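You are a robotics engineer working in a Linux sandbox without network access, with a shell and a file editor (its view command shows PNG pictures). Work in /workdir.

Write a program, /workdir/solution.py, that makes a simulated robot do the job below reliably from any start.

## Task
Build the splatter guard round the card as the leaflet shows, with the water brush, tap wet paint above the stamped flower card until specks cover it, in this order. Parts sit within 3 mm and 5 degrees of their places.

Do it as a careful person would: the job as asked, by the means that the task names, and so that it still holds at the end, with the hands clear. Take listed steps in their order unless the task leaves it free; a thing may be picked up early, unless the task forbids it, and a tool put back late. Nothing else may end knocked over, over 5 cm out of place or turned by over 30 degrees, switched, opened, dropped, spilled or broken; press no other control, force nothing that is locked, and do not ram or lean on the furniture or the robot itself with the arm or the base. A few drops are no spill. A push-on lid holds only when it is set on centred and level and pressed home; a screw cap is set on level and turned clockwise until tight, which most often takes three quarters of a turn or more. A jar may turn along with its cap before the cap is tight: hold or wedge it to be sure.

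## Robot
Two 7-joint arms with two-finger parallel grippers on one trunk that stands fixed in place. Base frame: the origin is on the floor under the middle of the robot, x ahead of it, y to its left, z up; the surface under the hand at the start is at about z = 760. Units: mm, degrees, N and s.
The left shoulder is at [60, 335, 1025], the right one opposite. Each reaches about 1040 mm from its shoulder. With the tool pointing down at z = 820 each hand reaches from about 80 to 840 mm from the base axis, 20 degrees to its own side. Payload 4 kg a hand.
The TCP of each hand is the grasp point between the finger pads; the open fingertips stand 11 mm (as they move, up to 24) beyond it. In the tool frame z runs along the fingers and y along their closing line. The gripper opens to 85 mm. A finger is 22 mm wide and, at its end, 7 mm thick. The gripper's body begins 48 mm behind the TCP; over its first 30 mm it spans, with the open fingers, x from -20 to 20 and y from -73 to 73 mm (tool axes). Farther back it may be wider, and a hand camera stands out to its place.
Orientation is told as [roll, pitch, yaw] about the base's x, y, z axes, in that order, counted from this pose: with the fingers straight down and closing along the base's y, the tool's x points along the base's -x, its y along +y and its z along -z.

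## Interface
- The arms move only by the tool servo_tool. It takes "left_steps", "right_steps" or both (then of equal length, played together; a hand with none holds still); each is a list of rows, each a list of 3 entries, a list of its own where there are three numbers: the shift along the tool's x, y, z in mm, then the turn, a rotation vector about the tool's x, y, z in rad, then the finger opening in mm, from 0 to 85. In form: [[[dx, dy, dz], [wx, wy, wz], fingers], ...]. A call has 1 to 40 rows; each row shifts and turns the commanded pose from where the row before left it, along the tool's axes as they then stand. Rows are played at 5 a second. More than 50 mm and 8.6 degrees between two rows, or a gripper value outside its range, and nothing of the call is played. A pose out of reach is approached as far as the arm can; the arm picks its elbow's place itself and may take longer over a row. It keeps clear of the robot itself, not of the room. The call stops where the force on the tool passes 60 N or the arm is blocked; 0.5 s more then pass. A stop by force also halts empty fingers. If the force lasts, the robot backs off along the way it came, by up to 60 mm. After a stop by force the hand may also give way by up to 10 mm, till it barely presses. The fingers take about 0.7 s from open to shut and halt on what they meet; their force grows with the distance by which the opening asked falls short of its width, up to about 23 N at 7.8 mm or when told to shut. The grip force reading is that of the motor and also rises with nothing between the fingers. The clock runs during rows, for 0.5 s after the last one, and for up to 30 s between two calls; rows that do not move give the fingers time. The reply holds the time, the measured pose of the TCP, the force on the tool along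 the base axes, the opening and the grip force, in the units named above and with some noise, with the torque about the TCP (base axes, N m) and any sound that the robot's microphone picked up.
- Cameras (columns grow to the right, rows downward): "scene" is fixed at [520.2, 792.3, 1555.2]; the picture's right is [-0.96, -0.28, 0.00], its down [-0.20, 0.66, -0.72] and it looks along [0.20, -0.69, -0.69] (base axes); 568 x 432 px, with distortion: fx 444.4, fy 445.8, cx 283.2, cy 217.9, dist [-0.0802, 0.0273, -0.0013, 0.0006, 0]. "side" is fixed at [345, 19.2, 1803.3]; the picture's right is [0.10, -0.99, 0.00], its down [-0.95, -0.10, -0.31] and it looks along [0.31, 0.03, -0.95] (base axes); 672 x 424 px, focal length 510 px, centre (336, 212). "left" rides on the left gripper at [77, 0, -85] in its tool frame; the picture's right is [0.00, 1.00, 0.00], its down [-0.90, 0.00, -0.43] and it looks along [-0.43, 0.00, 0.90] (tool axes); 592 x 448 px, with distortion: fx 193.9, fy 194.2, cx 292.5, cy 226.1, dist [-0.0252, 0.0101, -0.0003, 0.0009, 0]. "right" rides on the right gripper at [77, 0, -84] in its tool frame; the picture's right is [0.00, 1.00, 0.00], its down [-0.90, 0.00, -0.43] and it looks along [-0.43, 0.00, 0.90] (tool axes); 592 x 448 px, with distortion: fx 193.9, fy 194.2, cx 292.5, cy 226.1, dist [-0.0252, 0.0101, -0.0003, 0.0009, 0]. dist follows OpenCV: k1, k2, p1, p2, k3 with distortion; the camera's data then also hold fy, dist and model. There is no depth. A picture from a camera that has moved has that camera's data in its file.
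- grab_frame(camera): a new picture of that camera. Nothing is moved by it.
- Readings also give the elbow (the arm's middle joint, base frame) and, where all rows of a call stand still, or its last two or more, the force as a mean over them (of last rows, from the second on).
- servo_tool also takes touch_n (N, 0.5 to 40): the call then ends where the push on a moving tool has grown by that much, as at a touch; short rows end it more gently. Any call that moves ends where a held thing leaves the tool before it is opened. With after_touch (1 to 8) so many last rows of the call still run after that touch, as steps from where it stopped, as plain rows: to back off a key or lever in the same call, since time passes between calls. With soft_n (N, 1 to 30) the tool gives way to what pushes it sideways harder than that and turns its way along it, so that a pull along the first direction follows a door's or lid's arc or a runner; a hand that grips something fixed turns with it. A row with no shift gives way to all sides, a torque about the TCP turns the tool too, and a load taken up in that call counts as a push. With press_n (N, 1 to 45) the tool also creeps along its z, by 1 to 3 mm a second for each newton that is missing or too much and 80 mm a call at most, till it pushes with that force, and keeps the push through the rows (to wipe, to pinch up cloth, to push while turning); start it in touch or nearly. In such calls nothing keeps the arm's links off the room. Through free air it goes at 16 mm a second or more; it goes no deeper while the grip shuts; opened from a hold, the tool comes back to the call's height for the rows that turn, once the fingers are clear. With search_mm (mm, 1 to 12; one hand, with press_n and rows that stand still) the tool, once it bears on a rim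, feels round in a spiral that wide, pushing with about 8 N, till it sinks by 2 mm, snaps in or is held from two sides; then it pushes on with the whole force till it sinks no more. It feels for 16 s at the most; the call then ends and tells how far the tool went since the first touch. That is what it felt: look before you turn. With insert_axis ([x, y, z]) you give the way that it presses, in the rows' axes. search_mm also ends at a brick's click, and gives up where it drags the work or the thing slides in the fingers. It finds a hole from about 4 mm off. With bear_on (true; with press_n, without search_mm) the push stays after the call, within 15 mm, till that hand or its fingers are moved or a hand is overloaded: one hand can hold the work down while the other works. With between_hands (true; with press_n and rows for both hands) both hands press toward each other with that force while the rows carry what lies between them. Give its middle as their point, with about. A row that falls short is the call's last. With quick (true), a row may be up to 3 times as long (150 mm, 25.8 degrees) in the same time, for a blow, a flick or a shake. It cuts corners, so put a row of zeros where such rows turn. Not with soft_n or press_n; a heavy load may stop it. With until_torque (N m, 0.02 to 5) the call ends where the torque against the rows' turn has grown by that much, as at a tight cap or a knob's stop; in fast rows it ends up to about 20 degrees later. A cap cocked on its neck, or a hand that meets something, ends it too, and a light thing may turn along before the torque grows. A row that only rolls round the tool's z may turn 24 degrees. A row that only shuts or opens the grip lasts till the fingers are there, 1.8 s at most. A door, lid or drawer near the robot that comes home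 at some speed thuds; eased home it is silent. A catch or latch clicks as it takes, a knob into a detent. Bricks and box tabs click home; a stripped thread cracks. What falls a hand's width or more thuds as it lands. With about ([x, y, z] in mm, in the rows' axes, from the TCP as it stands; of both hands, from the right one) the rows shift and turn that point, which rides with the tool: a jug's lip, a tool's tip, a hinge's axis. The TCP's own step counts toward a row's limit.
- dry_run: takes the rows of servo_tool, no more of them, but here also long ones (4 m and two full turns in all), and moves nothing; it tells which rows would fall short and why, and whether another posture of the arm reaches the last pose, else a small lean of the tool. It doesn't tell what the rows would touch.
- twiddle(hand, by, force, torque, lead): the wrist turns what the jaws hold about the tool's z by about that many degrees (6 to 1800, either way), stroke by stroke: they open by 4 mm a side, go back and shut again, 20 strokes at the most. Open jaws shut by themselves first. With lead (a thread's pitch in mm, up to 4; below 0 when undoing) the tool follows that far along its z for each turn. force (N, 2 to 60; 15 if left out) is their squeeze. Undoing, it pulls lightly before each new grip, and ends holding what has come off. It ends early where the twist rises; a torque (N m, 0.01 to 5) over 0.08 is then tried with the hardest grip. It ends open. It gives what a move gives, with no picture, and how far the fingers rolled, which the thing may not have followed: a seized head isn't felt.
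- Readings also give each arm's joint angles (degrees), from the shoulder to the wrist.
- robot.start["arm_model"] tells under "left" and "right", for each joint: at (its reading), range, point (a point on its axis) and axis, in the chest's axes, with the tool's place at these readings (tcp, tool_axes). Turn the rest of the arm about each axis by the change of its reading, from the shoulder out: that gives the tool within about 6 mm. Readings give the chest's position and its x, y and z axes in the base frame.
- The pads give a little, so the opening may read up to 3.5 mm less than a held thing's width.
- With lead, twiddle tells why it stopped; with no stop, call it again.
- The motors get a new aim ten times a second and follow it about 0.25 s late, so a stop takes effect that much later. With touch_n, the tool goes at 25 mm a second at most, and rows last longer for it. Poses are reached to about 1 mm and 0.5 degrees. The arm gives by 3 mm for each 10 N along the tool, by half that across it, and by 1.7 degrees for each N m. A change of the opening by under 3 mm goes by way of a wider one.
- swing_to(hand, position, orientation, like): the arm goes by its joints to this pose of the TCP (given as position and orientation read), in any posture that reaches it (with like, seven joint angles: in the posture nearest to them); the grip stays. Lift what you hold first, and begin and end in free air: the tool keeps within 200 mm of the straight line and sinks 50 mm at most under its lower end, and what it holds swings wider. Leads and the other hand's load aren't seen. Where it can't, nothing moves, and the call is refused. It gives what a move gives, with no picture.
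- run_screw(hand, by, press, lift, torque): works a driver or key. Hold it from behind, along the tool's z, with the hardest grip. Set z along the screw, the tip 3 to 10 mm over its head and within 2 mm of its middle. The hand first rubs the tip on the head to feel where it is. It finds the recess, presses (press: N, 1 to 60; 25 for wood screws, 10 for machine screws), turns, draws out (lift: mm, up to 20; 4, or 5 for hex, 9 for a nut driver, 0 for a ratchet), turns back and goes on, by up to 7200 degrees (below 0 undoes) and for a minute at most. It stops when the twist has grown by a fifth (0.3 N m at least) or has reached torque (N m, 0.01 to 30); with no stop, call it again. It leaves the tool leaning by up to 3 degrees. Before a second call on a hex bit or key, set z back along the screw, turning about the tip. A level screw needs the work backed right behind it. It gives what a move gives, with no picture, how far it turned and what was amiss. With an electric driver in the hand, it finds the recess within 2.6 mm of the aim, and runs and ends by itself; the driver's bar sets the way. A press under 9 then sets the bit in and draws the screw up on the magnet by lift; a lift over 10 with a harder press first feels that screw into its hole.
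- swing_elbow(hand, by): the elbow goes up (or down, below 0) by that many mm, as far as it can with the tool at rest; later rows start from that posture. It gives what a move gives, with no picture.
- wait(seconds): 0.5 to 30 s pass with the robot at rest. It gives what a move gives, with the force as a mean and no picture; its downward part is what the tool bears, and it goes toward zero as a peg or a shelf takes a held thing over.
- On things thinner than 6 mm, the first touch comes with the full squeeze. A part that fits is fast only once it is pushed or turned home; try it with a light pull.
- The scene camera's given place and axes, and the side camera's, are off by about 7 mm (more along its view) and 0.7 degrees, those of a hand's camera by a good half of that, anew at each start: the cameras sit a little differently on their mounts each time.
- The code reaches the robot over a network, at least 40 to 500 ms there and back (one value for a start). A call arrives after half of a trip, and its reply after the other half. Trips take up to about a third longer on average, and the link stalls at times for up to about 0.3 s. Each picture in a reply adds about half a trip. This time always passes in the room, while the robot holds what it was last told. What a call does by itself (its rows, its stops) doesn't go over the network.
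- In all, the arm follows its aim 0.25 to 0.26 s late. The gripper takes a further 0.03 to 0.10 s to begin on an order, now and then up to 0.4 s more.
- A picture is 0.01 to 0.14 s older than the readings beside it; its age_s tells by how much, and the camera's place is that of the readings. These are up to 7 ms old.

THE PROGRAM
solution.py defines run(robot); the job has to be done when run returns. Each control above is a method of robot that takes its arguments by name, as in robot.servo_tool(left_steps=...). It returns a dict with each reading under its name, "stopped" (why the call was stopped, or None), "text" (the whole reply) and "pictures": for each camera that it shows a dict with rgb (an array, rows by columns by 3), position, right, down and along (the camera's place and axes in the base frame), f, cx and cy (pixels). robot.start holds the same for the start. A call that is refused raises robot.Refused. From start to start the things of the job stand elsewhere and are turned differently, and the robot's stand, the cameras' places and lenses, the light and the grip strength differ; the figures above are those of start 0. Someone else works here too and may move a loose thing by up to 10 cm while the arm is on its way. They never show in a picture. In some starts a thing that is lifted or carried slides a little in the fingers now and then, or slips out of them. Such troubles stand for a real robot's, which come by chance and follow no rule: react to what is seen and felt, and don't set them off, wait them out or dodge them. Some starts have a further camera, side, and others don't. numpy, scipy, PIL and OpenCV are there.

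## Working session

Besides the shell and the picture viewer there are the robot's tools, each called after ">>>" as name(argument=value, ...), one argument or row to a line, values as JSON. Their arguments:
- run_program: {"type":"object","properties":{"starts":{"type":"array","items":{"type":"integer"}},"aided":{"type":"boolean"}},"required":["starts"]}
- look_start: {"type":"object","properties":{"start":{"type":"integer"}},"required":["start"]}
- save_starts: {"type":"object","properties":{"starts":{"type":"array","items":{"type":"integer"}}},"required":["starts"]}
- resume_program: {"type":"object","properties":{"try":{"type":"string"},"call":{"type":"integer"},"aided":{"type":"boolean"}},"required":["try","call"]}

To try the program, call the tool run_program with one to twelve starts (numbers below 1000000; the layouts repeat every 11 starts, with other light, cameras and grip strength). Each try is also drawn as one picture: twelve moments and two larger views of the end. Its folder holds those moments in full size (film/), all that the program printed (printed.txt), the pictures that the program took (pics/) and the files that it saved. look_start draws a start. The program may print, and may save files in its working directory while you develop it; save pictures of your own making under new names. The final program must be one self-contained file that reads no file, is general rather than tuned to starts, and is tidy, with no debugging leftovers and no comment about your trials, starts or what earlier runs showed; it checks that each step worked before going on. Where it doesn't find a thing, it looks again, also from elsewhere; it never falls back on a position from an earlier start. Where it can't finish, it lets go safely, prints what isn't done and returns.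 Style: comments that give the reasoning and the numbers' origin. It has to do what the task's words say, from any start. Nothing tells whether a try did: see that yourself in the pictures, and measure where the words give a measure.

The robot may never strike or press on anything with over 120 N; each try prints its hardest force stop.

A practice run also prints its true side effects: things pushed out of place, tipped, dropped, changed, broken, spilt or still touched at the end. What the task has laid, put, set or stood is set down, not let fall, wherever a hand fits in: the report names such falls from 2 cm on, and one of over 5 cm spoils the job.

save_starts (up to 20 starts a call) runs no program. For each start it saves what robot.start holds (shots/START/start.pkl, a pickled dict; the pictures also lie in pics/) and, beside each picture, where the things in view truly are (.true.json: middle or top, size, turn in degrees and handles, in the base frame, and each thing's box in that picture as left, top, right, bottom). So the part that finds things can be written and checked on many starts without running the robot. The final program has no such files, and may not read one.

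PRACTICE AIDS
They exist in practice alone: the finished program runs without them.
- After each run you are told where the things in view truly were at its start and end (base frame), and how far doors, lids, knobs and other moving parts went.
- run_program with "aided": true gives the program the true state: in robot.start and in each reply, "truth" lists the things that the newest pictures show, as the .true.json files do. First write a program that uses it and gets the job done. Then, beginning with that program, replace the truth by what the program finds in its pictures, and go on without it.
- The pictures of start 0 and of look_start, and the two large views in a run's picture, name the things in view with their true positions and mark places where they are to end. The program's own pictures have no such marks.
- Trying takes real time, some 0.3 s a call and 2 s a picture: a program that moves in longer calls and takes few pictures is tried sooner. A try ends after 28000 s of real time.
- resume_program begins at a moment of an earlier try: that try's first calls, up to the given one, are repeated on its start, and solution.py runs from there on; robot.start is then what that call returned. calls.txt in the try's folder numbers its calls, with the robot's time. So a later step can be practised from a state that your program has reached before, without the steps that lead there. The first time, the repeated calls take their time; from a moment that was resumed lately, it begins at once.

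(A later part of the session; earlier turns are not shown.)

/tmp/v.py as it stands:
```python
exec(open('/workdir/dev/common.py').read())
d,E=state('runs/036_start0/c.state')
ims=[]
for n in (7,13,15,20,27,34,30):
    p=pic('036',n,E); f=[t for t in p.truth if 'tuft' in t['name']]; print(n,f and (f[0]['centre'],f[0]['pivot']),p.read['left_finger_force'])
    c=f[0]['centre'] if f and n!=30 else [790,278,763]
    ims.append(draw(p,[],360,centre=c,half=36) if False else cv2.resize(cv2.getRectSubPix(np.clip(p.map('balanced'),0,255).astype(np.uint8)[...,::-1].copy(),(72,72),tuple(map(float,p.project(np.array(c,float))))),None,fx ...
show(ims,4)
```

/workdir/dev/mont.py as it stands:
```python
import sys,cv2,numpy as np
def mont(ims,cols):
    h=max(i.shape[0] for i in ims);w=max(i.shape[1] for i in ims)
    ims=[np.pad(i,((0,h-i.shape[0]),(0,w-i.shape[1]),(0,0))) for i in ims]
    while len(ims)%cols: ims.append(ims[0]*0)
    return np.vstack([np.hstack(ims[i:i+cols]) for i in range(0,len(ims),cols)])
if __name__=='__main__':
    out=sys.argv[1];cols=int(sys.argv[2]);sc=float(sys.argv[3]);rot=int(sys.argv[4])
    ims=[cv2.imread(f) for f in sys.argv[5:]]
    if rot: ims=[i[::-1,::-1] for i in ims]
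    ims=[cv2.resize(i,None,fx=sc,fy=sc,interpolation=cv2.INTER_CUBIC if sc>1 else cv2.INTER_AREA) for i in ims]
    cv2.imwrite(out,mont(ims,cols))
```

```bash
cd /workdir; cat src/70_survey.py src/75_build.py
```

```text
# ---------------------------------------------------------------- finding the things

# Tool poses for calibration, as unlike as the wrist allows: twist, tilt, heading of the tilt, place.
VIEWS = [(150, 0, 0, (0, 0, 230)), (100, 30, 0, (-40, -30, 160)), (70, 30, 90, (0, -40, 220)), (20, 35, 90, (0, -60, 140)),
         (0, 35, -90, (0, 80, 190)), (-50, 30, -30, (-20, 40, 130)), (-90, 25, 0, (30, -20, 200))]
# The share of its edges that must be seen. Plain outlines need more, as the mat's edge and grid are like them.
PROOF = collections.defaultdict(lambda: 0.62, {BOARD: 0.45, CARD: 0.8, BRUSH: 0.75})


def within_reach(hand, T):
    return min((shift(-back) @ T for back in range(0, 200, 20)), key=lambda U: max(strain(hand, U), 0.7))


class Survey(Bench):
    """Finds the things, at the start and whenever one is lost."""

    def __init__(self, robot):
        super().__init__(robot)
        self.rail = self.card = self.palette = self.brush = None
        self.mishaps = 0

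    def spot_rail(self):
        """Roughly where the work is: from the hands as they stand, else from further places."""
        for ahead, aside in ((0, 0), (-60, 120), (60, -240)):
            if ahead:
                self.go_both({hand: [shift(ahead, aside) @ self.aim[hand], *REST] for hand in OTHER})
            pictures = [self.look(hand) for hand in OTHER]
            for picture in pictures:
                picture.eye.balance([picture])
            relief = Relief(pictures, (450, -450), (1050, 650), 4)
            for _, T in relief.candidates(RAIL, shift(z=MAT + 14), range(-45, 46, 3), 3):
                T, score = fit(RAIL, T, pictures, (6, 20, 2, 0.2, 0.2, 3), (16, 10, 5, 3, 2))
                if score > 0.15:
                    return level(*T[:2, 3], MAT + 14, heading(T[:3, 0]))
        raise Trouble("the rail is not to be seen")

    def calibration_round(self):
        """Both hands look at the table from seven sides; returns the pictures once the cameras are known."""
        middles = {"left": apply(self.home, (-230, 80, -17)), "right": apply(self.home, (-230, -280, 3))}
        marks = {"left": apply(self.home, (-190, 80, 0)), "right": apply(self.home, (-190, -130, 0))}
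        for aside in (0, 40):
            pictures = {hand: [] for hand in OTHER}
            for twist, tilt, toward, place in VIEWS:
                self.go_both({hand: [within_reach(hand, tool(middles[hand] + place + aside * Y, tilt, toward, side * twist)), *REST]
                              for hand, side in (("left", -1), ("right", 1))})
                for hand in OTHER:
                    pictures[hand].insert(0, self.look(hand))
            for hand in OTHER:
                self.eyes[hand].balance(pictures[hand])
            results = [calibrate(pictures[hand], marks[hand]) for hand in OTHER]
            log("cal", results)
            if all(count >= 30 and misfit < 0.7 for count, misfit in results):
                return pictures
        raise Trouble("the hand cameras could not be calibrated")

    def look_round(self, place):
        """Pictures of a place from four sides, by the nearer hand unless that one is full."""
        hand = "left" if place[1] > 0 else "right"
        if self.load(hand) and abs(place[1]) < 250:
            hand = OTHER[hand]
        if abs(self.aim[OTHER[hand]][1, 3] - place[1]) < 450:
            self.make_way(OTHER[hand])
        target, pictures = np.array([*place[:2], TABLE + 25]), []
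        toward = heading(target - SHOULDER[hand])
        middle = middle_twist(hand, tool(target))
        for twist in middle + np.array([135, 45, -45, -135]) * (1 if self.twist[hand] > middle else -1):
            views = [viewing(target, far, tilt, toward, twist) for far in (230, 280, 330) for tilt in (0, 15, 30, 45)]
            T = self.standpoint(hand, views, 85, 25)
            if T is not None:
                with contextlib.suppress(Trouble):
                    self.travel(hand, T, None if self.load(hand) else 85)
                    pictures.append(self.look(hand))
        return pictures

    def relief_round(self, place):
        place = np.clip(place[:2], (380, -600), (self.home[0, 3] - 80, 600))
        pictures = self.look_round(place)
        return Relief(pictures, place - 250, place + 250) if len(pictures) > 1 else None

    def vacant(self, shape, T):
        """Whether no known thing fills that place."""
        inner = apply(T, 0.7 * shape.skin[::7] + 0.3 * shape.skin.mean(0))
        return not any(inside(self.where(t), t.shape.boxes, inner).mean() > 0.2 for t in self.things if not t.lost)

    def claim(self, picture):
        """Mark the edges of the known things: they prove nothing about another one."""
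        picture.claimed[:] = 0
        strokes = []
        for thing in [t for t in self.things if not t.lost and t.shape is not LEAFLET]:
            e, _ = edges_in_view(thing.shape, self.where(thing), picture, self.screens(thing))
            ends = e[:, None, :3] + e[:, None, 3:6] * [[-0.6], [0.6]] * thing.shape.spacing
            strokes += list(np.rint(picture.project(apply(self.where(thing), ends))).astype(np.int32))
        cv2.polylines(picture.claimed, strokes, False, 1, 2)

    def try_pose(self, shape, T, pictures):
        """The proof and the fitted pose of a guess. An edge that other things hide counts as a third of a miss."""
        screens = self.screens()
        freedom = (4, 4, 4, 6, 6, 6) if shape in GRASPS else (4, 4, 0.3, 0.1, 0.1, 3)
        T, score = fit(shape, T, pictures, freedom, (6, 4, 2, 1.5, 1), screens)
        free, whole = (sum(len(edges_in_view(shape, T, p, others)[0]) for p in pictures) for others in (screens, ()))
        return score * free / (free + (whole - free) / 3 + 1) * self.vacant(shape, T), T

    def search(self, shape, relief, guesses=()):
        """The proof and the pose of one more thing of this shape. The guesses are tried first."""
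        def best(poses):
            return max([self.try_pose(shape, T, relief.pictures) for T in poses], key=first, default=(0, None))

        for picture in relief.pictures:
            self.claim(picture)
        score, T = best(guesses)
        if score < PROOF[shape]:
            floors = (TABLE + 1, BOARD_TOP) if shape in GRASPS else (TABLE,) if shape in (BOARD, JAR) else (MAT,)
            likely = [[T for _, T in relief.candidates(shape, shift(z=floor) @ lying, yaws, 10) if self.vacant(shape, T)]
                      for lying, yaws in RESTS[shape] for floor in floors]
            score, T = best([T for poses in likely for T in poses[:2 if shape is POST else 4]])
        log("search", shape.name, score, "" if T is None else brief(T))
        if score < 0.8 and shape in GRASPS and self.mishaps:
            rough = relief.coarser()
            likely = [c for lying in tumbles(shape) for c in rough.candidates(shape, shift(z=MAT) @ lying, range(0, 360, 4), 8)]
            poses = [U for _, U in sorted(likely, key=first, reverse=True) if self.vacant(shape, U)][:40]
            score, T = max((score, T), best(poses), key=first)
            log("tumbled", shape.name, score, "" if T is None else brief(T))
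        if shape is LONG and T is not None:     # only its notch and its tongue tell which way round it lies
            score, T = best([T @ flip @ shift(x) for flip in FLIPS for x in (0, -8, 8)])
        if not score:
            return 0, None
        if shape is POST:       # its two ends differ only by the tenon and the pin
            T = max((T, T @ turn(X, 180)), key=lambda U: 0.3 * (U[2, 2] > 0.95)
                    + fit(POST_ENDS, U, relief.pictures, [0.3] * 6, (1.5, 1), self.screens())[1])
        corners = apply(T, shape.edges[:, :3])
        low = corners[corners[:, 2].argmin()]
        log("  found", score, brief(T), true_thing(self, shape))
        return score, shift(z=np.clip(self.floor(low) - low[2], 0, 2)) @ T

    def find(self, shape, near, relief=None, guesses=()):
        """Search the pictures at hand, then look afresh: at the place, then at others round it."""
        best = self.search(shape, relief, guesses) if relief else (0, None)
        steps = [(0, 0), (-140, 0), (0, -220), (0, 220), (-140, -220), (-140, 220), (-70, -440), (-70, 440)]
        # A thing that has fallen among others may be partly hidden, so less is asked of it as the search goes on.
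        while best[0] < PROOF[shape] - 0.025 * min(8 - len(steps), 6):
            if not steps:
                raise Trouble(f"the {shape.name} is not to be found")
            relief = self.relief_round(near[:2] + steps.pop(0))
            if relief:
                best = max(best, self.search(shape, relief, guesses), key=first)
        return best[1]

    def slots(self, shape):
        return [self.board.T @ slot @ turn(Z, a) for slot in RACK.get(shape, []) for a in (0, 180)]

    def find_again(self, thing):
        if not thing.lost:
            return
        save(self, "lost")
        place, relief = thing.T[:3, 3], None
        if self.floor(place) == BOARD_TOP:      # the board may have been moved, with all that is on it
            relief = self.relief_round(place)
            self.board.lost = True
            score, T = self.search(BOARD, relief, [self.board.T]) if relief else (0, None)
            self.board.lost = False
            if score > PROOF[BOARD] and max(apart(T, self.board.T)) > 3:
                moved = T @ inv(self.board.T)
                for rider in [t for t in self.things if not t.hand and self.floor(t.T[:3, 3]) == BOARD_TOP]:
                    rider.T = moved @ rider.T
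        thing.T, thing.lost = self.find(thing.shape, place, relief, [thing.T, *self.slots(thing.shape)]), False

    def persist(self, step, *args):
        """Do a step; after a mishap, get clear, find what was lost and do it again."""
        stuck = 0
        for tries in itertools.count(1):
            for thing in self.things:
                self.find_again(thing)
            try:
                return step(*args)
            except (Trouble, self.robot.Refused) as trouble:
                print(f"Mishap: {trouble}.")
                log("MISHAP", trouble)
                self.mishaps += 1
                self.back_off()
                if tries == 10 or self.mishaps > 25:
                    raise
            # Three failures in a row with a thing in hand may lie with the way that it is held.
            stuck = stuck + 1 if any(map(self.load, OTHER)) else 0
            for hand in OTHER:
                if stuck % 3 == 0 and self.load(hand):
                    with contextlib.suppress(Trouble):
                        self.put_aside(hand)

    def survey(self):
        def found(shape, relief, guesses=()):
            middle = np.array([relief.xs.mean(), relief.ys.mean()])
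            return self.add(shape, self.find(shape, middle, relief, guesses))

        self.home = self.spot_rail()
        leaflet = self.add(LEAFLET, self.home @ BEHIND_RAIL)
        pictures = self.calibration_round()
        corner = self.home[:2, 3]
        relief = Relief(pictures.pop("left"), corner + (-400, -270), corner + (60, 420))
        self.rail, self.card, self.palette, self.brush = (found(shape, relief) for shape in (RAIL, CARD, PALETTE, BRUSH))
        self.home = self.rail.T = level(*self.rail.T[:2, 3], MAT + 14, heading(self.rail.T[:3, 0]))
        leaflet.T = self.home @ BEHIND_RAIL
        relief = Relief(pictures.pop("right") + self.look_round(corner + (-200, -470)), corner + (-440, -760), corner + (100, -200))
        self.board = found(BOARD, relief)
        score, jar = self.search(JAR, relief)
        if score > PROOF[JAR]:
            self.add(JAR, jar)
        for shape in (LONG, LONG, SHORT, ROD, BRACE, POST, POST):
            found(shape, relief, self.slots(shape))


# ---------------------------------------------------------------- building the guard

# For each place: the part, and how far above its seat it first meets the guard.
STEPS = {"left post": (POST, 10), "right post": (POST, 10), "back": (SHORT, 60), "left side": (LONG, 59),
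         "right side": (LONG, 59), "top": (BRACE, 13), "bar": (ROD, 18)}
# The joints take a part within about 1 mm, so misses are tried again on a 1 mm grid.
PECKS = [[(0, 0), (0, 0), (0, 1), (0, -1)], [(0, 0), (-1, 0), (1, 0), (-1, 1), (1, -1), (1, 1), (-1, -1)],
         [(0, 0), (2, 0), (-2, 0), (0, 2), (0, -2)]]


def error(name, T):
    """How far a part at T, in the rail's frame, is off its place: mm and degrees."""
    shape = STEPS[name][0]
    twins = {POST: [turn(Z, a) for a in range(0, 360, 90)], LONG: [FLAT]}.get(shape, FLIPS)
    distance, turned = min((apart(PLACES[name], T @ twin) for twin in twins), key=sum)
    return distance, 90 - abs(angle(T[:3, 0], Y) - 90) if shape is ROD else turned


class Builder(Survey):
    """The left hand sets the parts in; the right one hands them over and looks on from the side."""

    def __init__(self, robot):
        super().__init__(robot)
        self.placed = {}
        self.checked = 0        # the count of mishaps when the guard was last looked over

    def seat_of(self, name, *offset):
        return self.rail.T @ shift(*offset) @ PLACES[name]

    def offset(self, name, thing, frame=None):
        return apply(inv(self.rail.T if frame is None else frame), self.where(thing)[:3, 3]) - PLACES[name][:3, 3]

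    def steady_frame(self):
        """One look gives the rail to 1 mm and half a degree; within that, its first pose counts as much."""
        most = np.array([1, 1, 1, 0.3, 0.3, 0.3])
        return self.rail.T @ nudge(np.clip(as_nudge(inv(self.rail.T) @ self.home) / 2, -most, most))

    def watch(self):
        """Bring the right camera to the guard's right side."""
        target = apply(self.rail.T, (-70, -50, 50))
        views = [viewing(target, far, tilt, toward, toward) for far in (270, 330) for tilt in (70, 55) for toward in (70, 55, 40)]
        T = self.standpoint("right", views, 85, 30)
        if T is not None and max(apart(T, self.aim["right"])) > 10:
            self.travel("right", T, 85)

    def see_guard(self):
        """Pictures by both hands. The rail lies loose, so its pose is brought up to date by each."""
        self.watch()
        pictures = [self.look(hand) for hand in OTHER]
        firm = {name: thing for name, thing in self.placed.items() if thing.shape not in (LONG, ROD)}
        frame = [(RAIL, np.eye(4))] + [(thing.shape, PLACES[name]) for name, thing in firm.items()]
        screens = self.screens(self.rail, *firm.values())
        known, freedom = self.rail.T, (2, 2, 0.05, 0.02, 0.02, 1)
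        if fit(frame, known, pictures, freedom, (3, 1.5, 1), screens)[1] < 0.5:
            pushed = [known @ shift(x, y) for x, y in itertools.product(range(-32, 33, 8), repeat=2)]
            known = refit(frame, known, pushed, pictures, freedom, screens)[0]
        for picture in pictures:
            T, score = fit(frame, known, [picture], freedom, (3, 1.5, 1), screens)
            log("  guard", as_nudge(inv(self.home) @ T), score)
            if score > 0.35:
                break
        else:
            raise Trouble("the guard is not as it was")
        for thing in self.placed.values():
            thing.T = T @ inv(self.rail.T) @ thing.T
        self.rail.T = T
        # Between them the two cameras are off by up to 1 mm; let the right one agree about the guard.
        seen, score = fit(frame, T, pictures[1:], (1, 1, 1, 0.05, 0.05, 0.05), (3, 1.5, 1), screens)
        log("  right sees", as_nudge(inv(T) @ seen)[:3], score)
        if score > 0.35:
            pictures[1].stated = T @ inv(seen) @ pictures[1].stated
        return pictures

    def enter(self, name, thing):
        """Peck lightly at the joint until the part sinks in: 6 N sideways would slide the whole mat."""
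        depth = STEPS[name][1]
        # A side panel passes the rail with no play, so it goes down 2.5 farther out.
        out = 2.5 if thing.shape is LONG else 0
        for pecks in PECKS:
            self.inspect(thing, self.see_guard())
            for x, y in pecks:
                hover = self.seat_of(name, x - out, y, depth + 3) @ inv(thing.T)
                above = self.offset(name, thing)[2] - depth - 3
                if above > 5:       # the first way down, which leads the back panel between the pins
                    hover = shift(z=above * (thing.shape is SHORT)) @ hover
                self.move("left", hover, HOLD, step=6)
                self.touch("left", (0, 0, depth - 7 - self.offset(name, thing)[2]), 6 if thing.shape in (POST, SHORT) else 4)
                self.check_holds()
                log("  peck", x, y, self.offset(name, thing) - [0, 0, depth])
                if self.offset(name, thing)[2] < depth - 3.5:
                    return
            self.move("left", shift(z=5) @ self.aim["left"], *REST)
        raise Trouble(f"the {thing.shape.name} does not go in")

    def lower(self, name, thing, height):
        self.touch("left", (0, 0, height - self.offset(name, thing)[2]), 5, 12)
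        self.check_holds()
        log("  down", self.offset(name, thing))
        if self.offset(name, thing)[2] > max(height, 0) + 3:
            raise Trouble(f"the {thing.shape.name} sticks")

    def line_up(self, name, thing):
        """Correct the part's place just above its seat; a post thereby draws back the loose rail, if it pushed it."""
        frame, height = self.steady_frame(), 0.8
        for _ in range(8):
            log("  lined up", self.offset(name, thing, frame))
            if (np.abs(self.offset(name, thing, frame) - height * Z) < (0.6, 0.6, 1.5)).all():
                break
            self.move("left", frame @ shift(z=height) @ PLACES[name] @ inv(thing.T), *REST, step=3)

    def let_down_back(self, thing):
        """The lower finger is in the back panel's way: open, carry it down on that fingertip, and slide out."""
        T, rail = self.aim["left"], self.rail.T
        tip = (0, -42.5 * np.sign(T[2, 1]), fingertip(85))
        dipped = rail @ turn(Y, 20) @ inv(rail) @ T
        way = [shift(*(apply(rail, (x, 0, z)) - apply(dipped, tip))) @ dipped for x, z in ((6, 12), (-15, 12), (-60, 40))]
        thing.T, thing.hand = self.seat_of("back"), None
        self.move("left", 68, 76, T @ shift(z=4), 85, HOLD, step=4)
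        self.move("left", way[0], HOLD, step=6, swing=3)
        self.move("left", way[1], step=5)
        self.move("left", way[2], *REST)

    def sits(self, name, thing, pictures):
        """Whether the pictures show the part in its place, with a margin on the task's 3 mm and 5 degrees."""
        T, score = fit(thing.shape, self.seat_of(name), pictures, (2, 2, 1, 1, 1, 2), (4, 2, 1.5, 1), self.screens(thing))
        log("  sits", name, as_nudge(inv(self.seat_of(name)) @ T), score, "TRUE", true_error(self, name))
        thing.T, thing.lost = T, score < 0.35
        self.find_again(thing)
        distance, turned = error(name, inv(self.steady_frame()) @ thing.T)
        return distance < 2.2 and turned < 4

    def spare(self, name):
        """The part for a place: the one in hand or already there, else the nearest that gave least trouble."""
        free = [thing for thing in self.things if thing.shape is STEPS[name][0] and thing not in self.placed.values()]
        return max(free, key=lambda t: (bool(t.hand), np.linalg.norm(self.offset(name, t)) < 40, -t.failures, t.T[1, 3]))

    def set_in(self, name):
        (shape, depth), thing = STEPS[name], self.spare(name)
        thing.failures += 1
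        # The hand holds the back panel by its top and bottom edges, and so stops 32 above its seat.
        stop, hover = (32, depth + 18) if shape is SHORT else (0, depth + 12 + SLIDE)
        goal, points = self.seat_of(name, 0, 0, stop), self.obstacles("left", thing, other_hand=False)
        # A side panel or the rod that has only slid a little is not taken out of its joint.
        in_joint = shape in (LONG, ROD) and not thing.hand and max(error(name, inv(self.rail.T) @ thing.T)) < 6
        self.fetch(thing, lambda g: self.fitness("left", goal @ g.plain, g, points, hover - stop) if g.final else np.inf,
                   lift=not in_joint)
        if self.offset(name, thing)[2] > 6 or not in_joint:
            self.travel("left", self.seat_of(name, 0, 0, hover) @ inv(thing.T))
            self.enter(name, thing)
            self.lower(name, thing, {SHORT: stop, LONG: 4, ROD: 4}.get(shape, -3))
        if shape in (LONG, ROD):
            self.inspect(thing, self.see_guard())
        if shape is SHORT:
            self.let_down_back(thing)
        else:
            self.line_up(name, thing)
            self.release("left")
        if not self.sits(name, thing, self.see_guard()):
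            raise Trouble(f"the {shape.name} does not sit right")
        self.placed[name] = thing

    def check_guard(self):
        """Look the whole guard over; parts that have been pushed out of place count as not set in."""
        views = [viewing(apply(self.rail.T, (-85, 0, 30)), far, tilt, 0, 0) for far in (260, 290) for tilt in (40, 55)]
        self.watch()
        self.travel("left", min(views, key=lambda T: max(strain("left", T), 0.6)), 85)
        pictures = self.see_guard()
        self.placed = {name: thing for name, thing in self.placed.items() if self.sits(name, thing, pictures)}
        self.confirm(self.card, pictures[:1])
        self.centre_card()
        self.checked = self.mishaps

    def centre_card(self):
        """Something may have pushed the card: draw it back if it is not well within the guard's place."""
        place = self.rail.T @ shift(-133, 0, -13.6)
        for _ in range(3):
            off = apply(inv(place) @ self.card.T, CARD.edges[:, :3])
            log("card", brief(self.card.T), np.abs(off).max(0))
            if (np.abs(off[:, :2]) < (128, 68)).all():
                return
            goal = place @ turn(Z, 180 * (place[:3, 0] @ self.card.T[:3, 0] < 0))
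            self.drag(self.card, [goal @ inv(self.card.T)], 60)
            self.find_again(self.card)
        raise Trouble("the card does not lie within the guard")

    def next_part(self):
        # The card and the side panels lie loose, so a mishap may have shifted them.
        if self.checked < self.mishaps and len(self.placed) > 2 and not any(map(self.load, OTHER)):
            self.check_guard()
        name = next(name for name in STEPS if name not in self.placed)
        log("=====", name); save(self, name.replace(" ", "_"))
        self.set_in(name)

    def build(self):
        for _ in range(3):
            while len(self.placed) < len(STEPS):
                self.persist(self.next_part)
            self.persist(self.check_guard)
            if len(self.placed) == len(STEPS):
                return
        raise Trouble("the guard's parts do not stay in their places")
```

```bash
cd /workdir; cat src/80_paint.py src/90_run.py; cat dev/main_f.py dev/devkit.py
```

```text
# ---------------------------------------------------------------- spattering the card

# The knocks work the brush down across the pads, so it starts 3 above their middle.
PEN = jaws(tips_at((0, 0, -3), X, 13), X, -Y)
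ASIDE = (-40, 125)      # from the card's middle: where a drop from the brush does no harm
TIP = 107.0         # the tuft's end in the brush's frame
# The arms follow rows at 5 a second by about two thirds, so 82 mm each way knock
# the brush's head smartly on one open finger and on the other, 36 from the middle.
STROKE = 82 * np.array([0.5, -1, 1, -1, 1, -1, 1, -1, 1, -0.4, 0, 0, 0])
KNOCK, CLAMP = 69, 58       # where along the brush the right hand taps its head, and where it holds it
# The card is judged in 6 by 3 cells, each 34 by 26.
CELLS = plane_grid(34 * np.arange(-2.5, 3), 26 * np.arange(-1, 2), 0)[..., :2]
ENOUGH, ENOUGH_EACH = 160, 3


def on_brush(T):
    return Grasp(T, 13, 29, 0, T, True)


def fork(x):
    """The right hand round the brush's head, one finger above it and one below."""
    return jaws((x, 0, 0), Y, -Z) @ shift(z=4)


def nozzle_shift(B, picture):
    """How far the brush stands out beyond pose B, by where its black nozzle ends in the tuft; nan if not seen."""
    xs = np.arange(-25, 25, 0.5)
    # The nozzle is only 4 thick, so five lines side by side are searched for 11 mm of black, then 5 of pink or white.
    lines = plane_grid(93.5 + xs, np.arange(-2, 3), 0)[:, :, None, [0, 2, 1]] + np.outer(np.arange(-11.5, 6), X)
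    pink = sample(picture.map("log"), picture.project(apply(B, lines))) @ [2, -1, 0]
    nozzle, tuft = pink[..., :11].max(2), pink[..., -5:].min(2)
    best = np.unravel_index((tuft - 1.5 * nozzle - 0.01 * np.abs(xs)[:, None]).argmax(), tuft.shape)
    log("  nozzle", xs[best[0]], tuft[best] - nozzle[best])
    return xs[best[0]] if tuft[best] - nozzle[best] > 0.5 else np.nan


def spray(aim):
    """The specks to expect in each cell from one round of taps: some 25, in a slanting cloud 21 short of the tip."""
    return 6 * np.exp(-0.5 * (((CELLS - aim - (-21, 0)) @ turn(Z, -36)[:2, :2] / (33, 18)) ** 2).sum(-1))


class Painter(Builder):
    """The left hand holds the brush like a pen and taps its head between the open fingers of the right."""

    def __init__(self, robot):
        super().__init__(robot)
        self.specks = np.zeros(CELLS.shape[:2])
        self.loads = 0
        self.dip_depth = 0.0

    def card_frame(self):
        return level(*self.card.T[:2, 3], MAT + 0.4, heading(self.rail.T[:3, 0]))

    def dab(self, x, height):
        """The left hand's pose with the tuft over the pink paint: steep enough for the well, and with the wrist bent."""
        tip = apply(self.palette.T, (x - 11, 27, 0))
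        return level(*tip[:2], MAT + height, -35) @ turn(Y, 65) @ shift(-TIP) @ inv(self.brush.T)

    def load_brush(self):
        """Rub the wet tuft in the paint, whose top is about 6 above the mat."""
        self.confirm(self.palette, [self.look("left")])
        rub = [self.dab(x, 5 - self.dip_depth) for x in (-2.5, 2.5) * 6]
        self.move("left", self.dab(0, 27), HOLD, *rub, self.dab(0, 50), step=10)
        self.loads += 1

    def hands_at(self, B, at=KNOCK, stroke=0.0):
        """Both hands' poses for the brush at B, with the fork that much lower than the brush's head."""
        poses = {"left": B @ inv(self.brush.T), "right": B @ fork(at)}
        # Shaken hard at full stretch, the right arm sinks; there the left one does more of the stroke.
        share = 0.5 - 0.25 * ramp(np.linalg.norm(poses["right"][:3, 3] - SHOULDER["right"]), 820, 970)
        for hand, way in (("left", (1 - share) * stroke * B[:3, 2]), ("right", -share * stroke * B[:3, 2])):
            # Each arm swings from its shoulder, as a nearly straight wrist can't keep up.
            T, arm = poses[hand], poses[hand][:3, 3] - SHOULDER[hand]
            poses[hand] = pose(T[:3, 3] + way, Rotation.from_rotvec(np.cross(arm, way) / (arm @ arm)).as_matrix() @ T[:3, :3])
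        return poses

    def tapping_pose(self, aim):
        """The brush with its tip over the aim, as low as the guard lets the hands swing.

        Its heading suits both wrists; pitch and roll lean the stroke 20 degrees
        toward the back panel, so that paint flung upward stays within the guard.
        """
        points = self.obstacles("left", other_hand=False)
        for height in range(130, 230, 5):
            B = self.card_frame() @ level(*aim, height, -55) @ turn(Y, 11) @ turn(X, -16) @ shift(-TIP)
            sweep = (self.hands_at(B, stroke=s) for s in STROKE.max() * np.linspace(0.85, -0.85, 7))
            if all(self.room(T["right"], 85, points) > 18 < self.room(T["left"], 13, points, self.brush, 0) for T in sweep):
                break
        log("  tap pose", aim, height)
        return B

    def into_fork(self, B):
        goals = self.hands_at(B)
        moves = [("right", goals["right"] @ shift(z=-90), 85), ("left", goals["left"])]
        leftward = goals["left"][1, 3] > self.aim["left"][1, 3]
        for move in moves[::-1] if leftward else moves:     # so that the arms don't cross
            self.travel(*move)
        self.move("right", goals["right"], *REST)

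    def move_both(self, poses, **options):
        stopped = self.go_both({hand: [T[hand] for T in poses] + REST for hand in OTHER}, **options)
        self.check_holds()
        if stopped or any(max(apart(poses[-1][hand], self.measured(hand))) > 6 for hand in OTHER):
            raise Trouble(f"the hands were held up: {stopped or 'out of reach'}")

    def carry_to(self, B, at=KNOCK):
        """Both hands together, in equal short steps so that the head stays between the fingers."""
        now = self.where(self.brush)
        n = int(apart(now, B)[0] // 25) + 1
        self.move_both([self.hands_at(shift(*(1 - k / n) * (now - B)[:3, 3]) @ B, at) for k in range(1, n + 1)])

    def regrip(self, squeeze=False):
        """The right hand holds the head, which sets the brush straight, while the left grips it anew."""
        self.carry_to(self.tapping_pose(ASIDE), CLAMP)
        self.grip("right", self.brush, on_brush(fork(CLAMP)))
        self.brush.T = self.brush.T @ shift(np.nan_to_num(nozzle_shift(self.where(self.brush), self.look("right"))))
        log("  held", true_brush(self))
        self.move("left", self.where(self.brush) @ PEN, *REST, step=5)
        if squeeze:     # the full grip on the barrel wets the tuft
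            self.move("left", 0, *REST, 19)
        self.grip("left", self.brush, on_brush(PEN))
        self.move("right", 85, *REST)

    def tap(self, aim):
        B = self.tapping_pose(aim)
        self.carry_to(B)
        # If the brush has slid, a knock on its soft barrel would pump a blot onto the card.
        if not abs(nozzle_shift(self.where(self.brush), self.look("right"))) < 6:
            self.regrip()
            self.carry_to(B)
        log("  before", true_brush(self), self.last["left_finger_force"])
        self.move_both([self.hands_at(B, stroke=s) for s in STROKE], quick=True, step=149, swing=25)
        log("  after", self.last["left_finger_force"], self.look("right") and true_brush(self))

    def count_specks(self):
        """Specks in each cell, from a close look through the guard's open end; hidden parts count pro rata."""
        frame = self.card_frame()
        views = [frame @ tool((-112, 0, height), tilt, toward, toward)
                 for height in (40, 60, 90) for tilt, toward in ((30, 0), (35, 20), (40, 25), (40, 45))]
        T = self.standpoint("right", views, 0, 8)
        if T is None:
            raise Trouble("there is no view of the card")
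        self.travel("right", T)
        picture = self.look("right")
        grid = apply(frame, plane_grid(np.arange(-102, 102, 0.5), np.arange(-39, 39, 0.5), 0))
        at = picture.project(grid)
        plan = np.log(np.maximum(sample(picture.balanced(), at, cv2.INTER_CUBIC), 1) + 6)
        red, green, _ = cv2.split(cv2.GaussianBlur(plan, (0, 0), 0.8))
        # Pink wider than 4 mm is the flower or a blot. A speck is a small spot that lacks green but not red.
        pink = (red - green > np.median(red - green) + 0.1).astype(np.uint8)
        hidden = (cv2.morphologyEx(pink, cv2.MORPH_OPEN, np.ones((9, 9), np.uint8)) > 0) | ~picture.shows(at)
        for U, boxes in self.screens():
            hidden |= ray_hits(apply(inv(U), picture.place), apply(inv(U), grid.reshape(-1, 3)), boxes).reshape(hidden.shape)
        free = ~ndimage.maximum_filter(hidden, 13)
        depth = hollow(green, 13) - 0.8 * hollow(red, 13)
        peaks = free & (depth > 0.035) & (depth == ndimage.maximum_filter(depth, 5))
        counts, shares = (image.reshape(6, 68, 3, 52).sum((1, 3)) for image in (peaks, free / (68 * 52)))
        log_specks(self, picture, frame, grid[peaks], counts, shares)
        return np.where(shares > 0.3, counts / np.maximum(shares, 0.45), np.maximum(counts, min(counts.mean(), ENOUGH_EACH)))

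    def covered(self):
        return self.specks.sum() >= ENOUGH and self.specks.min() >= ENOUGH_EACH

    def spatter(self):
        """One load of paint lasts two rounds of taps; each is aimed where the card has fewest specks."""
        self.fetch(self.brush, lambda g: 0 if g.final and g.plain[2, 0] > 0 else np.inf)
        aims = [aim for aim in itertools.product(range(-70, 101, 10), range(-24, 25, 8))
                if np.linalg.norm(apply(self.card_frame(), (*aim, 150)) - SHOULDER["right"]) < 1005]
        self.into_fork(self.tapping_pose(ASIDE))
        while True:
            log("===== load", self.loads); save(self, "load")
            self.regrip(squeeze=True)
            self.move("right", self.aim["right"] @ shift(z=-90), 0)
            self.travel("left", self.dab(0, 60))
            if self.loads:
                before, self.specks = self.specks.sum(), self.count_specks()
                if self.covered() or self.loads >= 7:
                    return
                if self.specks.sum() < before + 10:     # the tuft took up no paint
                    self.dip_depth = min(self.dip_depth + 1.5, 4.5)
            self.load_brush()
            expected = self.specks
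            for first_round in (True, False):
                aim = max(aims, key=lambda aim: np.log(expected + spray(aim) + 1).sum())
                expected = expected + spray(aim)
                if first_round:
                    self.into_fork(self.tapping_pose(aim))
                else:       # a round can work the brush 10 down the pads, and at 17 it would fall
                    self.regrip()
                self.tap(aim)

    def put_back(self, place):
        points = self.obstacles("right", self.brush, other_hand=False)
        self.fetch(self.brush, lambda g: np.inf if g.final else self.fitness("right", place @ g.plain, g, points, 40), "right")
        self.set_down("right", place)
        self.confirm(self.brush, [self.look("right")])

    def paint(self):
        place = level(*self.brush.T[:3, 3], heading(self.brush.T[:3, 0]))
        self.persist(self.spatter)
        log("===== put back"); save(self, "put")
        self.persist(self.put_back, place)
        if not self.covered():
            print("Not done in full: some of the card still has few specks.")


# ---------------------------------------------------------------- the job

def run(robot):
    job = Painter(robot)
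    steps = [("finding the things", job.survey), ("building the guard", job.build),
             ("spattering the card", job.paint), ("the last check of the guard", job.build)]
    try:
        while steps:
            steps[0][1]()
            print(f"Done: {steps.pop(0)[0]}.")
    except (Trouble, robot.Refused) as trouble:
        log(traceback.format_exc())
        print(f"Giving up: {trouble}. Not done: {', '.join(name for name, _ in steps)}.")
    job.stand_clear()
import traceback
_run=run
def run(robot):
    try: _run(Spy(robot))
    except Exception: log(traceback.format_exc()); raise

# ==== development only ====
import pickle, time, os
np.set_printoptions(precision=2, suppress=True, linewidth=200)
_LOG = open('log.txt', 'w', buffering=1)
def log(*a):
    print(*[np.round(x, 2) if isinstance(x, float) else x for x in a], file=_LOG)
def brief(T):
    return f"{np.round(T[:3,3],1)} rpy{np.round(Rotation.from_matrix(T[:3,:3]).as_euler('xyz',degrees=True),1)}"
class Spy:
    """logs calls, keeps pictures and the newest truth"""
    def __init__(s, robot):
        s.r, s.start, s.Refused, s.n, s.truth = robot, robot.start, robot.Refused, 0, robot.start.get('truth')
        s.seen = {}; s.read = robot.start; s.c0 = time.process_time()
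    def __getattr__(s, name):
        def call(**kw):
            cpu = time.process_time() - s.c0
            try: r = getattr(s.r, name)(**kw)
            except s.Refused as e: log('REFUSED',name,e); raise
            s.n += 1
            s.truth = r.get('truth', s.truth)
            for nm in {t['name'] for t in s.truth or []}: s.seen[nm]=[t for t in s.truth if t['name']==nm]
            if 't' in r:
                s.read = r
                hs = [h for h in OTHER if h + '_steps' in kw or kw.get('hand') == h] or ['left']
                extra = {k: str(v)[:75 if k=='stopped' else 200] for k, v in r.items() if not k.startswith(('stopped in', 'left_', 'right_', 'chest', 'left joints', 'right joints')) and k not in ('text', 't', 'truth', 'pictures') and v}
                log(f"#{s.n+BASE} t{r['t']}", name if name != 'servo_tool' else '', *[f"{h[0].upper()}{len(kw.get(h+'_steps',[]))} {r[h+'_position']} F{r[h+'_force']} w{r[h+'_gripper_width']}" + (f" q{np.round(r[h+'_joint angles']).astype(int).tolist()} e{r[h+'_elbow'][2]:.0f}" if len(kw.get(h+'_steps',[]))>7 and 'touch_n' not in kw else '') for h in hs], {k: (np.round(np.array(v,float),2).tolist()) for k, v in kw.items() if 'steps' not in k and k!='hand'} or '', extra or '', f'cpu{cpu:.1f}' if cpu > 1 else '')
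            elif name == 'grab_frame':
                pickle.dump(dict(r, read={k: v for k, v in s.read.items() if k not in ('pictures', 'truth')}), open(f'p{s.n+BASE:03d}.pkl', 'wb'))
                log(f"#{s.n+BASE} pic {kw['camera']}", f'cpu{cpu:.1f}' if cpu > 1 else '')
            elif 'fall short' in r['text']: log(f'#{s.n}', r['text'])
            s.c0 = time.process_time()
            return r
        return call
    def true(s, word):
        return [(t['centre'], t.get('yaw'), t.get('tilt'), t.get('foot_top_z'), t.get('now')) for t in s.truth or [] if word in t['name']]
def save(s,name):
    ix=lambda t: None if t is None else s.things.index(t)
    pickle.dump(dict(eyes={h:(e.mount,e.gain) for h,e in s.eyes.items()},things=[dict(vars(t),shape=t.shape.name,grasp=t.grasp and tuple(t.grasp)) for t in s.things],
        refs={k:ix(v) for k,v in vars(s).items() if isinstance(v,Thing)},placed={k:ix(t) for k,t in s.placed.items()},
        rest={k:v for k,v in vars(s).items() if k not in ('robot','last','eyes','things','placed') and not isinstance(v,Thing)},read={k:v for k,v in s.last.items() if k not in('pictures','truth')}),open(f'{name}_{s.robot.n+BASE}.state','wb')); log('SAVED',name,'call',s.robot.n+BASE)
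def restore(s,f):
    global BASE
    BASE=int(f.split('_')[-1][:-6])
    d=pickle.load(open(f,'rb')); sh={x.name:x for x in globals().values() if isinstance(x,Shape)}
    for h,e in s.eyes.items(): e.mount,e.gain=d['eyes'][h]
    for v in d['things']:
        t=s.add(None,None); vars(t).update(v,shape=sh[v['shape']],grasp=v['grasp'] and Grasp(*v['grasp']))
    vars(s).update(d['rest']); vars(s).update({k:s.things[i] for k,i in d['refs'].items()}); s.placed={k:s.things[i] for k,i in d['placed'].items()}
BASE=0
def true_error(s,name):
    tr=getattr(s.robot,'seen',{}); w={POST:'post',SHORT:'short',LONG:'long',BRACE:'brace',ROD:'rod'}[STEPS[name][0]]
    r=tr.get('green guard rail'); c=[t for k,v in tr.items() if w in k for t in v]
    if not(r and c): return ''
    R=level(*r[0]['centre'][:2],777,r[0]['yaw']+90); e=[(apply(inv(R),t['centre'])-PLACES[name][:3,3]-[0,0,1.5*(w=='post')],t['yaw'],t.get('tilt')) for t in c]
    return *min(e,key=lambda x:np.linalg.norm(x[0])),r[0]['centre']
def true_brush(s):
    g=lambda n:[np.array(x['centre']) for x in s.robot.truth or [] if x['name']==n]
    b,f=g('water brush'),g('water brush tuft') or g('water brush head')
    if not(b and f): return ''
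    L=inv(s.where(s.brush)); return apply(L,b[0]),apply(L,f[0])
_OLD=np.zeros((0,3))
def log_specks(s,p,frame,pts,counts,shares):
    global _OLD
    now=apply(inv(frame),pts); new=[q for q in now if not len(_OLD) or np.linalg.norm(_OLD-q,axis=1).min()>1.5]; _OLD=np.vstack([_OLD,*new])
    np.save(f'new{s.robot.n+BASE:03d}.npy',np.reshape(new,(-1,3)))
    G=apply(frame,plane_grid(np.arange(125,-125,-.4),np.arange(85,-85,-.4),0))
    cv2.imwrite(f'card{s.robot.n+BASE:03d}.png',np.clip(sample(p.balanced(),p.project(G),cv2.INTER_CUBIC),0,255).astype(np.uint8)[...,::-1])
    log('  specks',len(now),'new',len(new),'mid',np.median(np.reshape(new or [[0,0,0]],(-1,3)),0)[:2].round(),'sd',np.std(np.reshape(new or [[0,0,0]],(-1,3)),0)[:2].round(),'cells',counts.T.tolist(),'shares',(shares.T*9.9).astype(int).tolist())
def true_thing(s,shape):
    w=shape.name.split()[0]
    return 'TRUE',[(t['centre'],t.get('yaw'),t.get('tilt')) for k,v in getattr(s.robot,'seen',{}).items() if w in k and 'cover' not in k for t in v]
```

```bash
cd /workdir; grep -n "held up" runs/072*/log.txt; f=$(grep -l "held up" runs/072*/log.txt | head -1); n=$(grep -n "held up" $f | head -1 | cut -d: -f1); sed -n "$((n-8)),$((n+14))p" $f | cut -c1-330; cat dev/ed.py; cat dev/m.sh
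```

```text
runs/072_start107/log.txt:852:MISHAP the hands were held up: out of reach
runs/072_start132/log.txt:677:MISHAP the hands were held up: out of reach
runs/072_start136/log.txt:860:MISHAP the hands were held up: out of reach
runs/072_start142/log.txt:806:MISHAP the hands were held up: out of reach
#525 t1022.1  L1 [532.0, 508.1, 913.4] F[-0.2, 0.6, 0.1] w18.5   
#526 t1023.6  L4 [532.0, 508.1, 913.4] F[0.5, 0.1, 0.3] w13.2   
  pinch left 10.62 5.4 13.2
#527 t1024.8  R2 [580.4, 445.5, 901.1] F[0.2, -0.9, 0.0] w27.5   
#528 t1026.8  R3 [580.4, 445.5, 901.1] F[-0.2, -0.6, 0.5] w84.9   
#529 t1029.5  L10 [658.3, 382.1, 926.5] F[-0.3, -0.8, -1.0] w13.2 q[-46, 59, -18, 90, -74, 69, 129] e1244 R10 [716.3, 309.8, 909.4] F[-0.2, 0.8, 0.0] w84.9 q[23, 84, -69, 64, -22, -44, -18] e1075   
  before (array([-1.01,  0.15, -1.21]), array([100.46,  -0.06,   0.15])) 5.7
#530 t1033.1  L15 [654.0, 384.3, 927.8] F[0.4, 0.8, 0.2] w13.2 q[-46, 59, -18, 91, -73, 69, 129] e1244 R15 [716.6, 310.4, 909.0] F[-0.5, 0.4, 0.6] w84.9 q[23, 84, -69, 64, -21, -44, -18] e1075 {'quick': 1.0}  
MISHAP the hands were held up: out of reach
#531 t1035.3  R7 [674.0, 279.2, 924.8] F[0.0, 0.6, 0.2] w84.9   
#532 t1039.8  R19 [450.2, -479.9, 1002.4] F[-0.6, 0.7, 0.6] w84.9 q[-75, 52, -103, 102, -124, -84, 88] e1287   
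#533 t1049.3 swing_to R0 [450.1, -479.4, 1002.8] F[1.4, -0.1, 0.1] w84.9 {'position': [450.2, -479.9, 1002.4], 'orientation': [-8.8, 4.7, 119.4], 'like': [-25.0, 11.0, 0.0, 103.0, 0.0, 56.0, 0.0]}  
plan brush 0.0 [('[-23.6   0.   -4.2] rpy[180.  -89.7   0. ]', 29)]
  tap pose (-40, 125) 130
#534 t1051.2  L6 [532.6, 509.1, 913.4] F[-0.2, -0.2, 0.0] w13.2   
#535 t1056.5  R23 [522.9, 383.4, 925.4] F[0.0, 0.0, 0.5] w84.9 q[60, 60, -12, 77, -46, -45, -63] e1234   
#536 t1058.0  R4 [591.0, 437.0, 899.9] F[-1.3, 0.4, 1.0] w84.9   
===== load 5
SAVED load call 536
  tap pose (-40, 125) 130
#537 t1059.3  L3 [533.2, 508.8, 914.3] F[-0.1, 0.3, -0.4] w13.2 R3 [582.3, 445.3, 901.6] F[-0.4, -0.5, 0.3] w84.9   
#538 t1060.8  R1 [582.8, 445.3, 901.5] F[-0.3, 0.2, 1.0] w19.1   
#539 t1062.5  R4 [582.4, 445.0, 900.8] F[-0.2, -0.7, 0.6] w12.2   
def edit(p,*pairs):
    s=open(p).read()
    for a,b in zip(pairs[::2],pairs[1::2]):
        if isinstance(a,tuple): i=s.index(a[0]); a=s[i:s.index(a[1],i+1)] if a[1] else s[i:]
        assert s.count(a)==1,(a,s.count(a)); s=s.replace(a,b)
    open(p,'w').write(s)
#!/bin/sh
# m.sh run from-pattern [width]: the story of a try
sed -n "/$2/,\$p" /workdir/runs/$1*/log.txt | grep -v " pic \|^  File\|^    \|SAVED\|guard \[\|right sees\|lined up\|  down\|^search\|^tumbled\|peck\|=====" | grep "^[^#]\|stopped\|'touch_n': 2" | sed "s/array//g;s/  */ /g;s/\.0\([],]\)/\1/g;s/'stopped': 'stopped in row \([0-9]*\) (\([a-z]*\) hand): the \([a-z]*\)[^']*'/\3 \1/" | cut -c1-${3:-170}
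```

```bash
cd /workdir; cat dev/common.py; cat dev/v.py; cat dev/t_lost.py; grep -n "card\|MISHAP\|SAVED" runs/072_start107/log.txt | cut -c1-200 | head -60
```

```text
import pickle,time,sys,glob,os
sys.path.insert(0,'/workdir/dev')
from mont import mont
for _f in sorted(glob.glob('/workdir/src/[1-8]*.py')): exec(compile(open(_f).read(),_f,'exec'))
np.set_printoptions(precision=2,suppress=True,linewidth=170)
def readpose(r,h): return pose(r[h+'_position'],Rotation.from_euler('xyz',r[h+'_orientation'],degrees=True).as_matrix()@np.diag([-1,1,-1.]))
def oldpic(f,eye):
    r=pickle.load(open(f,'rb'));h=list(r['pictures'])[0]
    if 'read' in r: return Picture(r['pictures'][h],eye,r['read'][h+'_gripper_width'],[(readpose(r['read'],k),hand_boxes(max(0,r['read'][k+'_gripper_width']),4)[:(-5 if k==h else 99)]) for k in SHOULDER],readpose(r['read'],h)@CAMERA)
    p=Picture(r['pictures'][h],eye,85);p.hands=[(p.stated@inv(CAMERA),finger_boxes(85))];return p
def draw(p,items,size=360,others=(),pad=12,centre=None,half=None):
    q=np.vstack([p.project(apply(T,s.edges[:,:3])) for s,T in items])
    q=np.clip(q,0,[591,447]);c=(q.min(0)+q.max(0))/2;r=(q.max(0)-q.min(0)).max()/2+pad
    if centre is not None: c=p.project(np.array(centre,float));r=half
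    k=size/(2*r);M=np.array([[k,0,-(c[0]-r)*k],[0,k,-(c[1]-r)*k]])
    im=cv2.warpAffine(np.clip(p.balanced(),0,255).astype(np.uint8)[...,::-1].copy(),M,(size,size),flags=cv2.INTER_CUBIC)
    for s,T in items:
        e,o=edges_in_view(s,T,p,others)
        for a,kind in zip(p.project(apply(T,e[:,:3]))@M[:,:2].T+M[:,2],e[:,12]): cv2.circle(im,(int(a[0]*8),int(a[1]*8)),7,(0,0,255) if kind!=2 else (0,255,0),-1,cv2.LINE_AA,3)
    return im
def log(*a): print(*[np.round(x, 2) if isinstance(x, float) else x for x in a])
def brief(T): return f"{np.round(T[:3,3],1)} rpy{np.round(Rotation.from_matrix(T[:3,:3]).as_euler('xyz',degrees=True),1)}"
def state(f):
    d=pickle.load(open(f,'rb')); E={h:Eye() for h in OTHER}
    for h in E: E[h].mount,E[h].gain=d['eyes'][h]
    return d,E
def pic(run,n,E):
    f=glob.glob(f'/workdir/runs/{run}*/p{n:03d}.pkl')[0]; r=pickle.load(open(f,'rb')); p=oldpic(f,E[list(r['pictures'])[0]]); p.truth=r.get('truth'); p.read=r['read']; return p
def show(ims,cols,name='a'):
    f=f'/workdir/view/{name}.png'
    if os.path.exists(f): os.remove(f)
    cv2.imwrite(f,mont(ims,cols))
class Fake:
    def __init__(s,read): s.start=read; s.n=0
def job(statefile,read,src='/workdir/dev/job_a.py'):
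    exec(open(src).read(),globals()); j=Job(Fake(read)); j.restore(statefile); return j
def survey_data(n,run='052'):
    R=f'{run}_start{n}'; d,E=state(f'/workdir/runs/{R}/a.state'); P={h:[] for h in OTHER}; tr={}
    for f in sorted(glob.glob(f'/workdir/runs/{R}/p*.pkl'))[2:]:
        p=pic(R,int(os.path.basename(f)[1:-4]),E); P['left' if p.eye is E['left'] else 'right'].append(p)
        for t in p.truth: tr[t['name'],tuple(np.round(np.array(t['centre'])/8))]=t
    return d,P,list(tr.values())
def eyes_of(R):
    f=f'/workdir/runs/{R}/eyes.state'
    if not os.path.exists(f):
        E={h:Eye() for h in OTHER}; P={h:[] for h in OTHER}; rail=None
        fs=sorted(glob.glob(f'/workdir/runs/{R}/p*.pkl'))
        for g in fs[2:16]:
            p=pic(R,int(os.path.basename(g)[1:-4]),E); P['left' if p.eye is E['left'] else 'right'].insert(0,p)
            rail=([t['centre'] for t in p.truth if 'rail' in t['name']]+[rail])[0]
        for h,m in (('left',(-190,80,0)),('right',(-190,-130,0))): E[h].balance(P[h]); calibrate(P[h],np.add(rail,m))
        pickle.dump(dict(eyes={h:(e.mount,e.gain) for h,e in E.items()}),open(f,'wb'))
    return state(f)[1]
import pickle,sys,cv2,numpy as np
ims=[]
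for a in sys.argv[1:]:
    if '_' in a: d=a; continue
    r=pickle.load(open(f'/workdir/runs/{d}/p{int(a):03d}.pkl','rb'))
    im=np.ascontiguousarray(np.array(list(r['pictures'].values())[0]['rgb'],np.uint8)[...,::-1]); cv2.putText(im,a,(5,20),0,.7,(0,255,255),2); ims.append(im)
n=2 if len(ims) in(2,4) else 3
while len(ims)%n and len(ims)>1: ims.append(ims[0]*0)
cv2.imwrite('/workdir/view/a.png',np.vstack([np.hstack(ims[i:i+n]) for i in range(0,len(ims),n)]))
exec(open('/workdir/dev/common.py').read())
exec(open('/workdir/dev/devkit.py').read().split('def restore')[1].join(['def restore','']).split('def true_error')[0])
def true_thing(s,shape):
    w=shape.name.split()[0]; return 'TRUE',{(tuple(t['centre']),t.get('yaw'),t.get('tilt')) for p in P for t in p.truth or [] if w in t['name'] and 'cover' not in t['name']}
def save(*a): pass
def setup(run,state_,ns):
    global P
    f=glob.glob(f'/workdir/runs/{run}/{state_}*.state')[0]; d,E=state(f); j=Painter(Fake(d['read'])); restore(j,f)
    P=[pic(run,n,j.eyes) for n in ns]; j.last=P[-1].read if P else j.last
    return j
import re
def cases(run):
    L=open(f'/workdir/runs/{run}/log.txt').read()
    for m in re.finditer(r'SAVED lost call (\d+)\n((?:(?:#|  tight).*\n)+)',L):
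        yield int(m[1]),[int(x) for x in re.findall(r'#(\d+) pic',m[2])]
def replay(run,n,ns):
    j=setup(run,f'lost_{n}',ns); t=[t for t in j.things if t.lost][0]
    place=np.clip(t.T[:2,3],(380,-600),(j.home[0,3]-80,600)); r=Relief(P,place-250,place+250)
    T=j.search(t.shape,r,[t.T,*j.slots(t.shape)]); return j,t,T
27:search card 1.0 [643.6 278.6 763.6] rpy[0.  0.  0.5]
60:SAVED left_post call 31
117:SAVED right_post call 65
158:SAVED back call 91
209:SAVED left_side call 128
223:MISHAP the long panel left the left hand
224:SAVED lost call 139
245:  refit card [ 0.13  0.25 -0.   -0.   -0.    0.11] 0.92 rival []
246:card [643.7 278.9 763.6] rpy[0.  0.  0.6] [109.33  45.83   0.28]
248:SAVED left_side call 151
285:SAVED right_side call 171
293:MISHAP no hand can get at the long panel
294:SAVED lost call 177
315:  refit card [ 1.65 -0.47  0.   -0.   -0.   -0.48] 0.63 rival []
316:card [645.3 278.4 763.6] rpy[0.  0.  0.1] [110.56  44.92   0.33]
318:SAVED right_side call 189
389:SAVED top call 239
436:SAVED bar call 268
489:  refit card [-1.   -0.05 -0.01 -0.    0.   -0.1 ] 0.62 rival [(array([56.82, -0.09, -0.03,  0.  ,  0.01, -0.02]), 0.73)]
490:card [644.3 278.4 763.6] rpy[0. 0. 0.] [109.23  45.81   0.36]
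524:SAVED load call 319
589:SAVED load call 359
671:SAVED load call 412
736:SAVED load call 454
800:SAVED load call 495
852:MISHAP the hands were held up: out of reach
862:SAVED load call 536
931:SAVED load call 580
995:SAVED load call 621
1021:SAVED put call 638
1063:  refit card [-0.13 -0.1  -0.01 -0.    0.   -0.03] 0.63 rival [(array([57.16, -0.04, -0.05,  0.  ,  0.01,  0.08]), 0.76)]
1064:card [644.2 278.3 763.6] rpy[0. 0. 0.] [109.22  45.96   0.34]
```

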